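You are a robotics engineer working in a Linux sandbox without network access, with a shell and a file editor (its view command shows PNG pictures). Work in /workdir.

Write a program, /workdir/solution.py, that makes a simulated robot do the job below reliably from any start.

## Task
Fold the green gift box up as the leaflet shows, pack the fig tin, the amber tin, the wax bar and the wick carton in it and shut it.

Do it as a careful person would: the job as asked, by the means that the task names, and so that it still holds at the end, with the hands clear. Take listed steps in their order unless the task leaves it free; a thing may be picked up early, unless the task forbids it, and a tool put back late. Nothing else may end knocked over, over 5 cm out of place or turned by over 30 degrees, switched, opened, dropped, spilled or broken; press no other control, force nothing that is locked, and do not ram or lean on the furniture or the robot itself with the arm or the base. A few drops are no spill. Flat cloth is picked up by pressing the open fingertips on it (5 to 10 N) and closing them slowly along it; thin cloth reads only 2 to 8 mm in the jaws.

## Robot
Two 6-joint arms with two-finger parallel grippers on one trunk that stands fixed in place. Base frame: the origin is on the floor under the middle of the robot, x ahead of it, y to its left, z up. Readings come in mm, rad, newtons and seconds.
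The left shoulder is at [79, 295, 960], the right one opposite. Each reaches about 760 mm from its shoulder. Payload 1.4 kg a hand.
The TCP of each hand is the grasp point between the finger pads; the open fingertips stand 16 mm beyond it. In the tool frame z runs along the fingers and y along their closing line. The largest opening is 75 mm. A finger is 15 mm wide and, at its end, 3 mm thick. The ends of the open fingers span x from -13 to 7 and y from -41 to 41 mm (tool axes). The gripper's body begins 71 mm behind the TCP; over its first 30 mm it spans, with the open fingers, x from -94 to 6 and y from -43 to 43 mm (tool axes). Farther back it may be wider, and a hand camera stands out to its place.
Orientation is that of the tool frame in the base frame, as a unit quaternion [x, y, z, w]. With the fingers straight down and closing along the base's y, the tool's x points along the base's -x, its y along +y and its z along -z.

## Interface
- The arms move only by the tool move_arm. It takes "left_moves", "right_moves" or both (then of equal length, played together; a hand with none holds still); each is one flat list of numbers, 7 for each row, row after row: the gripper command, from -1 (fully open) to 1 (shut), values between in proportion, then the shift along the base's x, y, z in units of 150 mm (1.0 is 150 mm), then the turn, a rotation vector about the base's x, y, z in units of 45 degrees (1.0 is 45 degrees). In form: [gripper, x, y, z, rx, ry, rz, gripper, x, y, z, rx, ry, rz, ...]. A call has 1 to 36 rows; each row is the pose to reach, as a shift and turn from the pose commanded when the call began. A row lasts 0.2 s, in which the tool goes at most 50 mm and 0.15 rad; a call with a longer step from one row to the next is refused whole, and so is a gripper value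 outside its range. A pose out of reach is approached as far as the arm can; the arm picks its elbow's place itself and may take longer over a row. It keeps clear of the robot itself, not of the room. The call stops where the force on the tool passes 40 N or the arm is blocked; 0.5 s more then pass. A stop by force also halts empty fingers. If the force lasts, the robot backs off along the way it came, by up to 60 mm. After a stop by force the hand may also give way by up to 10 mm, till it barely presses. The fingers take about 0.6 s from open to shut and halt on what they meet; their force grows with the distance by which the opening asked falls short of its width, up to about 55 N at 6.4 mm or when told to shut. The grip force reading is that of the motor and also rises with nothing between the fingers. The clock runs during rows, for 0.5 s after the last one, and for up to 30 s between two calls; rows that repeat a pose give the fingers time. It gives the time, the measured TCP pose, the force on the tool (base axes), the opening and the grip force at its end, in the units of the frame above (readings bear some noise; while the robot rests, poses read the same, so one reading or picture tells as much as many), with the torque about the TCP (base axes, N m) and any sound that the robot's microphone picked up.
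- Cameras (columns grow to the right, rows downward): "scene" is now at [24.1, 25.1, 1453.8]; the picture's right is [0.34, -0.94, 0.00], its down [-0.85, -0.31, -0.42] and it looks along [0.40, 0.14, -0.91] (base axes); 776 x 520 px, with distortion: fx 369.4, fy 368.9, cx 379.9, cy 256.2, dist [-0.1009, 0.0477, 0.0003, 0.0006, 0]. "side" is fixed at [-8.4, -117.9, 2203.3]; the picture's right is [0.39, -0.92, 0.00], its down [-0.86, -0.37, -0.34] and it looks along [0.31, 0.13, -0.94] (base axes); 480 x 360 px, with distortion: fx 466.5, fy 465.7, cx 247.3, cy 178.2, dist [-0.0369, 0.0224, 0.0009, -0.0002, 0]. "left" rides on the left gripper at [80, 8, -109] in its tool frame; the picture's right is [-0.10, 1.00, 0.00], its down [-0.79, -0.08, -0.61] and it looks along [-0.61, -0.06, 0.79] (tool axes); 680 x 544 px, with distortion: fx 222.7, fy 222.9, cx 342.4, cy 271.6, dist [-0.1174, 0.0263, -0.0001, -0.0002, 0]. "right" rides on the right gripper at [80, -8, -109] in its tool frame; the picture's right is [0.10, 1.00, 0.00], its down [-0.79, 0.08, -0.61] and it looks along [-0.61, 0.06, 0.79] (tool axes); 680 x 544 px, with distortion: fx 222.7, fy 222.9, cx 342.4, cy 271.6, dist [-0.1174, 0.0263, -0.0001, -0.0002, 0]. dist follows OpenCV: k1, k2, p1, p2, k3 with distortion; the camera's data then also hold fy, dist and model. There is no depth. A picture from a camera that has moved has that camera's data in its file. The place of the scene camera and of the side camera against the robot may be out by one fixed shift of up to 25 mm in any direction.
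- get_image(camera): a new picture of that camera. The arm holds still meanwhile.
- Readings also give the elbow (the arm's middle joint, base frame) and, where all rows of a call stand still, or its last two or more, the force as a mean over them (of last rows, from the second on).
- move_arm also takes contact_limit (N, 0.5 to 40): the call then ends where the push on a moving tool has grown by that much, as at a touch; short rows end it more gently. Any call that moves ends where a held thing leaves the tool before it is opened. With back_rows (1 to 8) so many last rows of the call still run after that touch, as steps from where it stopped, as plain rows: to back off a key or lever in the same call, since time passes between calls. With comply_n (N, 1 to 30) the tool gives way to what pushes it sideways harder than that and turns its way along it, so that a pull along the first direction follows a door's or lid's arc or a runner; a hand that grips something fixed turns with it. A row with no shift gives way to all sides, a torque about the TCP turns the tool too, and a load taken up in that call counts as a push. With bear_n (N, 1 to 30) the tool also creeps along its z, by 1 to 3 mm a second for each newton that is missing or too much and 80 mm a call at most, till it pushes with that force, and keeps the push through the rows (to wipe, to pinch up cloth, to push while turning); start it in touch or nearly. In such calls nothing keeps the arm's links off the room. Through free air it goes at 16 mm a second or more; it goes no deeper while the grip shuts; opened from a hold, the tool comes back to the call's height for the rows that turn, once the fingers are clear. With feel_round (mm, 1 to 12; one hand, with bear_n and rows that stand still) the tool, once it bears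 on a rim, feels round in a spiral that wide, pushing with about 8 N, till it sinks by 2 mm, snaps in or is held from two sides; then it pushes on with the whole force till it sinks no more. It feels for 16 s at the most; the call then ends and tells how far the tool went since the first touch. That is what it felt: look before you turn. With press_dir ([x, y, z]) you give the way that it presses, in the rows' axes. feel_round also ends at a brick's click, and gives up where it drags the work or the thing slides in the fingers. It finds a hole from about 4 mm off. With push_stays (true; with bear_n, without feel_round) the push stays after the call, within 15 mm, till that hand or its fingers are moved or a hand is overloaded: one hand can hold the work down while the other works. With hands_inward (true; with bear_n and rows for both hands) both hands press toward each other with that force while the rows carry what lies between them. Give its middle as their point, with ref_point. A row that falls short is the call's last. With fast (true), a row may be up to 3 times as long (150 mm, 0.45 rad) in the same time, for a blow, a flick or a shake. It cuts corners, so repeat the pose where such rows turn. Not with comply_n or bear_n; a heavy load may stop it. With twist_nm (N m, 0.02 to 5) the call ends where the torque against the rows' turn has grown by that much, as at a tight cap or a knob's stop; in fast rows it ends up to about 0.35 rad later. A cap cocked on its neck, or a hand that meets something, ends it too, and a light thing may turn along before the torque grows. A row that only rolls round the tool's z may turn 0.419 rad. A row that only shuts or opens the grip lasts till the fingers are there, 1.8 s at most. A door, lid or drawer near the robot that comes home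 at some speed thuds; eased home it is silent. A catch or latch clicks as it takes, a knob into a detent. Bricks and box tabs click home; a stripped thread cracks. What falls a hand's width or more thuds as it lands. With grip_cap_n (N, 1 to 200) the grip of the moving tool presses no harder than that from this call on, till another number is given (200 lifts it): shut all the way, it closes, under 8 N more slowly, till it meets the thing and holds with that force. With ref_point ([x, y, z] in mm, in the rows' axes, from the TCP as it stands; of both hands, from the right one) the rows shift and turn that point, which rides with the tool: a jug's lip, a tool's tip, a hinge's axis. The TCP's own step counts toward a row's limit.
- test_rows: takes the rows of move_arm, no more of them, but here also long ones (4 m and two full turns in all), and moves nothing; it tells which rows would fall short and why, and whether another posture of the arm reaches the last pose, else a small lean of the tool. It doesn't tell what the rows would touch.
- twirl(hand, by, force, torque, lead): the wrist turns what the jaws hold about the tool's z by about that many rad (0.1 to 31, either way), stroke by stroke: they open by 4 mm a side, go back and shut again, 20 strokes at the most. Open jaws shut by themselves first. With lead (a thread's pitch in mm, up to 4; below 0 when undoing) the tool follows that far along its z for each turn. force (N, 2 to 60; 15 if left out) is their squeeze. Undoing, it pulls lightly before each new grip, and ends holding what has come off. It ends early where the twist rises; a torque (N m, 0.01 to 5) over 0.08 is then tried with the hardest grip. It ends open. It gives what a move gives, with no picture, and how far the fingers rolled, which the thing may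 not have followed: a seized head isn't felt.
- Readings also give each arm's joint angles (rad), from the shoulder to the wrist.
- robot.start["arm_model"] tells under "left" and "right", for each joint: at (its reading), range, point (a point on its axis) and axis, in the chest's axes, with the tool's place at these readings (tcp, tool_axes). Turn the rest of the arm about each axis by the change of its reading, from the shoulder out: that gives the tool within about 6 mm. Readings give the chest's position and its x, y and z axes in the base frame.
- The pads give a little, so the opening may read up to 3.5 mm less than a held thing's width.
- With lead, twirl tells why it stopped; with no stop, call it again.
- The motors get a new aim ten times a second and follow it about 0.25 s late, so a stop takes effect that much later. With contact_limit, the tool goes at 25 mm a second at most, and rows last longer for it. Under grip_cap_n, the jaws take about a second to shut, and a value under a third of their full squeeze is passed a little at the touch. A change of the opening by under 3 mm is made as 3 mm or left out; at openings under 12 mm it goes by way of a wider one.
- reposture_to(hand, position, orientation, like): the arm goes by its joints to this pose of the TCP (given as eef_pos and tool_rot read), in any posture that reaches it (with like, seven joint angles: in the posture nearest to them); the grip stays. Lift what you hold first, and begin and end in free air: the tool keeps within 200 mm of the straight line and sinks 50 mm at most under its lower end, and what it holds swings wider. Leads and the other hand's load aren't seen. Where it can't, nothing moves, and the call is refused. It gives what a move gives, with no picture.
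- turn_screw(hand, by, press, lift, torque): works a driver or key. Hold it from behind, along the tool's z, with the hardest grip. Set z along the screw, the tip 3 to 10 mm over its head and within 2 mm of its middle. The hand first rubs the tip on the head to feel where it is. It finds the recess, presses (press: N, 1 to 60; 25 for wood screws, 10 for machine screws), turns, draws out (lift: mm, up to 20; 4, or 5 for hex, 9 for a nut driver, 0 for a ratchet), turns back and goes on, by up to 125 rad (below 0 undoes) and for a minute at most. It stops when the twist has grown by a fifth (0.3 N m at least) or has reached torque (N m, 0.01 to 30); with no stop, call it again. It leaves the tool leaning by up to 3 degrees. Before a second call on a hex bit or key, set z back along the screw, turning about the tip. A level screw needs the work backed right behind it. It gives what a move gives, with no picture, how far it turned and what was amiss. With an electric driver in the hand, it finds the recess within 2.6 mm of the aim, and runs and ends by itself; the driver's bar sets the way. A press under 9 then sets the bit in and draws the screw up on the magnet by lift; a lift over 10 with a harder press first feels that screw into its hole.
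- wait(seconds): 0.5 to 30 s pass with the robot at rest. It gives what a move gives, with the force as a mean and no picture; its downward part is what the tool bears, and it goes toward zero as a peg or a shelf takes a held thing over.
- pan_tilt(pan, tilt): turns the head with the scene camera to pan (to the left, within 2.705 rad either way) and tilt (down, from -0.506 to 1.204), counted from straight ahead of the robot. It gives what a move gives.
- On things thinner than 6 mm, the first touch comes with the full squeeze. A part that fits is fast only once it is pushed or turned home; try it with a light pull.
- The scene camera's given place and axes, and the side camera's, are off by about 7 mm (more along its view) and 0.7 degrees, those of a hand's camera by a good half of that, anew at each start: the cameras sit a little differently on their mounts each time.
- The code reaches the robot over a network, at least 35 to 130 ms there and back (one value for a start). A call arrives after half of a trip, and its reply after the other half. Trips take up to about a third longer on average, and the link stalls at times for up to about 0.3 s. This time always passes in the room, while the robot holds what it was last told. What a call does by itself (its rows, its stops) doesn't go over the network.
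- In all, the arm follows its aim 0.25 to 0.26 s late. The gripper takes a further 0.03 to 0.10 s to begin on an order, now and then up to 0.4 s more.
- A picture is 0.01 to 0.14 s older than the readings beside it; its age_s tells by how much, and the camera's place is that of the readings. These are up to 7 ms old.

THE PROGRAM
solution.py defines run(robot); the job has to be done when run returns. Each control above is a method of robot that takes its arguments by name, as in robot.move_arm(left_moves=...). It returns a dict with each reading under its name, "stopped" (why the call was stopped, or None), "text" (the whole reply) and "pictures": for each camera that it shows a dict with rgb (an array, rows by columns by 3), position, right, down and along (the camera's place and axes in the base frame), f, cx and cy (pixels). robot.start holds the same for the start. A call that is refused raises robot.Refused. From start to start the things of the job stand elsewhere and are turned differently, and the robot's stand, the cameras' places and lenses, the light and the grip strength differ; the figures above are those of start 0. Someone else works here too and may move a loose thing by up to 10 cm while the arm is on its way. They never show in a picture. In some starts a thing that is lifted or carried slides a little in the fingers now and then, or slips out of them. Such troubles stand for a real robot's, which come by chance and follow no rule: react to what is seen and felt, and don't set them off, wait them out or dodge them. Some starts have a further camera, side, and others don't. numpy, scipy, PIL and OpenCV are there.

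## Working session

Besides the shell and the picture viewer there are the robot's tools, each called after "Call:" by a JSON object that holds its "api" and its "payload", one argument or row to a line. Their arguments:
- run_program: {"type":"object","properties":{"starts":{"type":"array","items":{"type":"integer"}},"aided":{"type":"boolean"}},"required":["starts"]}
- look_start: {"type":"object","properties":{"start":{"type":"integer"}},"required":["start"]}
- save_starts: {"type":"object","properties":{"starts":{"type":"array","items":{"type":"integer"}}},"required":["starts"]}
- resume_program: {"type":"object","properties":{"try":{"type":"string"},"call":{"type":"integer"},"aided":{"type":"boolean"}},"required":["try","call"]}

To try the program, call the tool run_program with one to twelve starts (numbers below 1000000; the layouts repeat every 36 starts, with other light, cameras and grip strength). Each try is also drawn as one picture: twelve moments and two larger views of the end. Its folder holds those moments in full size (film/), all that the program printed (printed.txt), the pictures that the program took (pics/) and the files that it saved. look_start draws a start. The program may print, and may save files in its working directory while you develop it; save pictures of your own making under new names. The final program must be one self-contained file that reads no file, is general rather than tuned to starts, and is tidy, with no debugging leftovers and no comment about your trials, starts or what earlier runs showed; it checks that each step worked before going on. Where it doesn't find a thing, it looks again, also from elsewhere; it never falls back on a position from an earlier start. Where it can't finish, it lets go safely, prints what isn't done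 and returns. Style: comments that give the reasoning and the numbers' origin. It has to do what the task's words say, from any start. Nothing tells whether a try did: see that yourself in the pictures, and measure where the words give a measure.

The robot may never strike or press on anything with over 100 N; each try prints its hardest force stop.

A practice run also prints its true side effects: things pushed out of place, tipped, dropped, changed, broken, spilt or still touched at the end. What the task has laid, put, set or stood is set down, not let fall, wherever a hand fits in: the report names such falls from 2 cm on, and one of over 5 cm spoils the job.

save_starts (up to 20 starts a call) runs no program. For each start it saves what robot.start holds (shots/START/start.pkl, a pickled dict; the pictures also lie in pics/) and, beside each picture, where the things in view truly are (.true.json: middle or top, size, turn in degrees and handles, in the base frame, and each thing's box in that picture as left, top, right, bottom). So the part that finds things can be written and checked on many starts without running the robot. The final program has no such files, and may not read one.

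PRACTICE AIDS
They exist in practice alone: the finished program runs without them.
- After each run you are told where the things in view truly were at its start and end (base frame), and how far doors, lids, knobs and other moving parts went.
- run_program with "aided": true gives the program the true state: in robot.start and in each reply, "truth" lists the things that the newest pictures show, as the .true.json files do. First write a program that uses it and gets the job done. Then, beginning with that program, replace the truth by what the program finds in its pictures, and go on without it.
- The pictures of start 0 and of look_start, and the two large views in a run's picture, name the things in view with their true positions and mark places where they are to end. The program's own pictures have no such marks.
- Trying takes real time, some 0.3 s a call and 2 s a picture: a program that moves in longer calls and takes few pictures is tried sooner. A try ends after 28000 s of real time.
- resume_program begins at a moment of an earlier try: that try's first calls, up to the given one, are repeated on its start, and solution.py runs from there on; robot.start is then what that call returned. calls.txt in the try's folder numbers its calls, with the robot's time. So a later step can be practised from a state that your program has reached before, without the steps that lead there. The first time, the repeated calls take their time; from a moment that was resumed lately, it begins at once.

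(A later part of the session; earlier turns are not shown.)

```bash
cd /workdir; cat new/b_vis.py; sed -n '1,/^GOODS/p' new/b_wfind.py
```

```text
# ---------------------------------------------------------------- pictures

class View:
    """A picture with its lens and the camera's pose (axes R: right, down, along; place t)."""

    def __init__(self, picture):
        self.focal = np.array([picture["f"], picture["fy"]])
        self.centre = np.array([picture["cx"], picture["cy"]])
        self.dist = np.array(picture["dist"], float)
        self.R = np.array([picture["right"], picture["down"], picture["along"]], float).T
        self.t = np.array(picture["position"], float)
        # The bright greys (table top, walls) give the colour cast, which is taken out.
        rgb = picture["rgb"].astype(np.float32)
        some = rgb[::4, ::4].reshape(-1, 3)
        level = some.mean(1) + 1
        grey = (level > np.percentile(level, 60)) & (some.max(1) < 245) & (np.ptp(some, axis=1) < 0.3 * level)
        cast = np.median(some[grey] / level[grey, None], axis=0) if grey.sum() > 50 else np.ones(3, np.float32)
        self.rgb = cv2.GaussianBlur(rgb / cast, (0, 0), 0.7)
        self.light = np.percentile(level, 80)
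        self.covered = np.zeros(rgb.shape[:2], np.uint8)

    def cover(self, corners):
        """Notes the part of the picture that a solid in front of the camera takes up."""
        cv2.fillConvexPoly(self.covered, hull(self, corners).astype(np.int32), 1)

    def project(self, points):
        c = (points - self.t) @ self.R
        x, y = (c[..., i] / np.maximum(c[..., 2], 1e-3) for i in (0, 1))
        k1, k2, p1, p2, k3 = self.dist
        r2 = np.minimum(x * x + y * y, 9)
        s = 1 + r2 * (k1 + r2 * (k2 + r2 * k3))
        return self.centre + self.focal * np.stack([x * s + 2 * p1 * x * y + p2 * (r2 + 2 * x * x),
                                                    y * s + 2 * p2 * x * y + p1 * (r2 + 2 * y * y)], -1)

    def rays(self, px):
        (fx, fy), (cx, cy) = self.focal, self.centre
        flat = cv2.undistortPoints(px[:, None], np.array([[fx, 0, cx], [0, fy, cy], [0, 0, 1]]), self.dist)[:, 0]
        rays = np.c_[flat, np.ones(len(flat))] @ self.R.T
        return rays / np.linalg.norm(rays, axis=1, keepdims=True)

    def shows(self, points, border=4):
        px, rays = self.project(points), points - self.t
        ahead = rays @ self.R[:, 2] > 0.4 * np.linalg.norm(rays, axis=-1)
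        return ahead & (px > border).all(-1) & (px < np.array(self.rgb.shape[1::-1]) - 1 - border).all(-1)

    def colours(self, px):
        px = px.astype(np.float32)
        return cv2.remap(self.rgb, px[..., 0], px[..., 1], cv2.INTER_LINEAR, borderMode=cv2.BORDER_REPLICATE)

    def gradient(self, points):
        """Pixels of the points, and how these move with them (points x 2 x 3)."""
        px = self.project(points)
        return px, np.stack([(self.project(points + 0.1 * e) - px) / 0.1 for e in np.eye(3)], -1)


def peak(score, strength, offsets, least):
    """Along each profile: whether there is a peak, and its place to a fraction of a pixel."""
    j = score.argmax(1)
    i = np.arange(len(j))
    found = (score[i, j] > least) & (j > 0) & (j < len(offsets) - 1)
    j = np.clip(j, 1, len(offsets) - 2)
    a, b, c = strength[i, j - 1], strength[i, j], strength[i, j + 1]
    return found, offsets[j] + 0.5 * np.clip(0.5 * (a - c) / np.minimum(a - 2 * b + c, -1e-6), -1, 1)


def rim_points(placed, flat, names):
    out = np.zeros_like(flat)
    for name in set(names):
        R, t = placed[name]
        out[names == name] = flat[names == name] @ R.T + t
    return out


def visible_rims(view, folds):
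    """The rim points that the view should show, either as the end of the green against the table or
    as the thin brown line of the cut card: their numbers, flat places, normals in the picture, kinds."""
    placed = frames(folds)
    points = rim_points(placed, RIM_POINT, RIM_PANEL)
    along, outward, face = (rim_points(placed, RIM_POINT + d, RIM_PANEL) - points
                            for d in (RIM_ALONG, np.cross(RIM_ALONG, Z), Z))
    px, G = view.gradient(points)
    column, row = np.clip(px, 0, np.array(view.covered.shape[::-1]) - 1).astype(int).T
    normal = np.einsum("nij,nj->ni", G, along)[:, ::-1] * [1, -1]
    normal /= np.linalg.norm(normal, axis=1, keepdims=True) + 1e-9
    g = np.einsum("ni,nij->nj", normal, G)
    scale = (g * outward).sum(1)
    normal *= np.sign(scale)[:, None]
    scale, to_eye = np.abs(scale), view.t - points
    clear = view.shows(points) & (view.covered[row, column] == 0) & ~sight_lines(placed, view.t, points, RIM_PANEL)[0]
    step = clear & (scale > 0.15 * np.linalg.norm(g, axis=1))
    # The table has to show for 3.5 pixels beyond a rim, and for more than the width of the blank's dark slits.
    for beyond in (1.5 / np.maximum(scale, 0.05), 3.5 / np.maximum(scale, 0.05), np.full(len(scale), 6)):
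        step &= ~sight_lines(placed, view.t, points + outward * beyond[:, None])[1]
    width = CARD * np.abs((g * face).sum(1)) * RIM_CUT * ((to_eye * outward).sum(1) > 0)
    line = clear & (width > 0.5) & (points[:, 2] > 12) & (~step | (width > 1.5))
    k = np.flatnonzero(step | line)
    flat = RIM_POINT + np.outer(np.sign((to_eye * face).sum(1)) * ~line * CARD / 2, Z)
    return k, flat[k], normal[k], line[k]


def find_rims(view, px, normal, line, reach):
    """Searches across each rim point, by its reach in pixels: whether the rim is there, and where."""
    s = np.arange(-np.ceil(reach.max()) - 4, np.ceil(reach.max()) + 4.1, 0.5)
    r, g, b = np.moveaxis(view.colours(px[:, None] + normal[:, None] * s[:, None]), -1, 0)
    offsets = s[6:-6]
    near = np.exp(-0.5 * (offsets / reach[:, None]) ** 2) * (np.abs(offsets) <= reach[:, None] + 1)

    def at(a, *shifts):
        return sum(a[:, 6 + i:a.shape[1] - 6 + i] for i in shifts) / len(shifts)

    green, level = (g - r) / (g + r + 10), (r + g + b) / 3
    inner, outer = (-6, -5, -4), (4, 5, 6)
    fall = 2 * (at(g - r, -2, -1) - at(g - r, 1, 2)) / (at(level, *inner) + 10)
    # The card's green is about 0.3 on this scale, the grey table 0; the dark hands are no background.
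    edge = (at(green, *inner) > 0.14) & (at(green, *outer) < 0.09) & (at(level, *outer) > 1.15 * at(level, *inner))
    brown = r - (g + b) / 2
    ridge = (at(brown, -1, 0, 1) - np.maximum(at(brown, -6, -5), at(brown, 5, 6))) / (at(level, 0) + 20)
    line = line[:, None]
    return peak(np.where(line, 0.7 * ridge, fall * edge) * near, np.where(line, at(brown, -1, 0, 1) / 50, fall), offsets, 0.05)


Fit = namedtuple("Fit", "correction doubt folds sd panels fits")


def fit_blank(view, doubt, folds, loose, seed=None):
    """Fits the blank's rims to a view whose pose is given in the box's frame.

    doubt is the covariance of that pose (mm, rad); loose tells the standard deviation of each fold
    that is to be measured. Returns the pose's correction and new covariance, the folds with their
    standard deviations, and for each rim point in view its panel and whether it fits.
    """
    R0, t0, start, view = view.R, view.t, dict(folds), copy(view)
    prior = np.diag(np.r_[np.zeros(6), np.radians(list(loose.values())) ** 2])
    prior[:6, :6] = doubt
    x, weight = np.zeros(len(prior)), np.linalg.inv(prior)
    if seed:
        x[:6] = np.random.default_rng(seed).multivariate_normal(x[:6], doubt)

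    def place():
        view.R, view.t = turned(x[3:6]) @ R0, t0 + x[:3]
        return {**start, **{name: start[name] + np.degrees(a) for name, a in zip(loose, x[6:])}}

    def linearise(k, flat, normal):
        placed = frames(place())
        points = rim_points(placed, flat, RIM_PANEL[k])
        px, G = view.gradient(points)
        g = np.einsum("ni,nij->nj", normal, G)
        columns = [-g, np.cross(g, points - view.t)]
        for name in loose:
            (R, t), (_, pivot, axis, _) = placed[name], PANELS[name]
            moved = np.isin(RIM_PANEL[k], [n for n in PANELS if hangs_on(n, name)])
            columns.append((np.cross(R @ axis, points - R @ pivot - t) * g).sum(1) * moved)
        return px, np.column_stack(columns)

    for narrow in (0.5 if seed else 1, 0.5, 0.25, 0.1, 0.03):
        k, flat, normal, line = visible_rims(view, place())
        if len(k) < 10:
            return None
        px, J = linearise(k, flat, normal)
        spread = narrow * np.sqrt(np.einsum("ni,ij,nj->n", J, prior, J))
        found, offset = find_rims(view, px, normal, line, np.minimum(2.2 * spread + 2.5, 45))
        seen = px + normal * offset[:, None]
        for soft in (1, 0.6, 0.4, 0.3):
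            px, J = linearise(k, flat, normal)
            miss = ((seen - px) * normal).sum(1)
            # Neighbouring points err alike, so each counts as a quarter; far misses count little.
            tolerance = np.maximum(0.7, 1.5 * soft * spread)
            w = found / (tolerance ** 2 + miss ** 2) / 4
            posterior = np.linalg.inv(weight + (J.T * w) @ J)
            x += posterior @ (J.T @ (w * miss) - weight @ x)
    sd = dict(zip(loose, np.degrees(np.sqrt(np.diag(posterior)[6:]))))
    fits = found & (np.abs(miss) < np.maximum(1.2, 1.3 * np.linalg.norm(J[:, :3], axis=1)))
    # A rim that has the dark grey of a hand or the glare of the window on one side could not be found,
    # and does not count.
    r, g, _ = np.moveaxis(view.colours(px[:, None] + normal[:, None] * np.array([[-3], [3]])), -1, 0)
    counts = fits | ~(((g - r) / (g + r + 10) < 0.07) & ((g < 0.62 * view.light) | (g > 235))).any(1)
    return Fit(x[:6], posterior[:6, :6], place(), sd, RIM_PANEL[k][counts], fits[counts])


def best_fit(fits):
    return max((fit for fit in fits if fit and len(fit.fits) >= 40), key=lambda fit: fit.fits.sum() - 0.7 * (~fit.fits).sum(), default=None)


def finger_rims():
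    """Points on the outlines of the open fingers as a hand's camera sees them: place, direction, outside."""
    back = [(6, 41.4, 11.6), (6, 42.4, 6.6), (6, 43.2, 1.6), (6, 44.1, -3.4), (6, 44.9, -8.4), (6, 46.4, -13.4),
            (6, 50.6, -23.4), (6, 54.8, -33.4)]
    pad = [(-7.1, 37.5, 11.5), (-11.3, 37.5, 6.7), (-15.7, 37.5, 2.1), (-19.3, 37.5, -3.3), (-26, 37.5, -14.6),
           (-33.1, 37.5, -25.5)]
    end = [(6, 38.4, 15.9), (6, 39.6, 15.9)]
    rows = np.array([(a + s * (b - a), (b - a) / np.linalg.norm(b - a), outside)
                     for line, outside in ((back, Y), (pad, Z - X), (end, Z))
                     for a, b in zip(np.array(line), np.array(line[1:])) for s in (1 / 6, 1 / 2, 5 / 6)])
    return np.moveaxis(np.concatenate([rows, rows * [1, -1, 1]]), 1, 0)


def fit_mount(view, R0, t0):
    """The pose of a hand's camera in the tool frame, from the open fingers in its picture."""
    points, along, outside = finger_rims()

    def project(x, p=points):
        view.R, view.t = turned(np.radians(x[3:])) @ R0, t0 + x[:3]
        return view.project(p)

    x = np.zeros(6)
    px = project(x)
    normal = (project(x, points + along) - px)[:, ::-1] * [1, -1]
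    normal *= (np.sign((normal * (project(x, points + outside) - px)).sum(1)) / np.linalg.norm(normal, axis=1))[:, None]
    tries = np.array([(a, b, s) for a in np.arange(-18, 19, 1.5) for b in np.arange(-21, 22, 1.5)
                      for s in np.arange(0.92, 1.09, 0.02)])
    tries = px.mean(0) + (px - px.mean(0)) * tries[:, 2, None, None] + tries[:, None, :2]
    rise = np.log((view.colours(tries + 1.5 * normal)[..., 1] + 15) / (view.colours(tries - 1.5 * normal)[..., 1] + 15))
    px = tries[np.clip(rise, -0.1, 0.3).sum(1).argmax()]
    weight = np.diag(np.repeat([3, 0.3], 3) ** -2.0)
    for reach in (3, 2, 2):
        s = np.arange(-reach - 1, reach + 1.1, 0.5)
        level = view.colours(px[:, None] + normal[:, None] * s[:, None])[..., 1] + 15
        rise = (level[:, 4:] - level[:, :-4]) / level.mean(1, keepdims=True)
        found, offset = peak(rise, rise, s[2:-2], 0.1)
        seen = px + normal * offset[:, None]
        for soft in (3, 1, 0.5, 0.5):
            miss = ((seen - project(x)) * normal).sum(1)
            J = np.stack([((project(x + 0.01 * e) - project(x)) * normal).sum(1) / 0.01 for e in np.eye(6)], 1)
            w = 2 * found / (1 + (miss / soft) ** 2)
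            x += np.linalg.solve(weight + (J.T * w) @ J, J.T @ (w * miss) - weight @ x)
        px = project(x)
    return view.R, view.t, np.mean(found & (np.abs(miss) < 1))


# ---------------------------------------------------------------- finding things

# The table is searched in a plan view of these cells (base frame).
CELL = 4
PLAN = np.stack(np.meshgrid(np.arange(0, 1000.0, CELL), np.arange(-640, 800.0, CELL), TABLE, indexing="ij"), -1)[:, :, 0]
TABLE_SIZE = np.array([584, 944])

# The leaflet is an A3 sheet that leans back. Its frame: origin at the right end of its foot, y along
# the foot. The lower six of its green drawings, measured on it: middle, width and height.
SHEET_SIZE, SHEET = (420, 297), np.array([Y, ry(30) @ Z])
DRAWINGS = [(np.array([s, t]) + np.array([(-1, -1), (1, -1), (1, 1), (-1, 1)]) * (w / 2, h / 2)) @ SHEET for s, t, w, h in (
    (108, 43, 85, 66), (306, 45, 85, 56), (58, 136, 66, 42), (160, 136, 52, 50), (258, 125, 46, 46), (352, 131, 56, 42))]


def brick(length, width, height):
    return np.array(list(product((-0.5, 0.5), repeat=3))) * (length, width, height)


def drum(width, height):
    return np.array([width / 2 * heading(a) + z * Z for a in range(0, 360, 15) for z in (-height / 2, height / 2)])


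# name: corners round its middle, hue (degrees from red toward yellow), how far that may be out, chroma
GOODS = {
```

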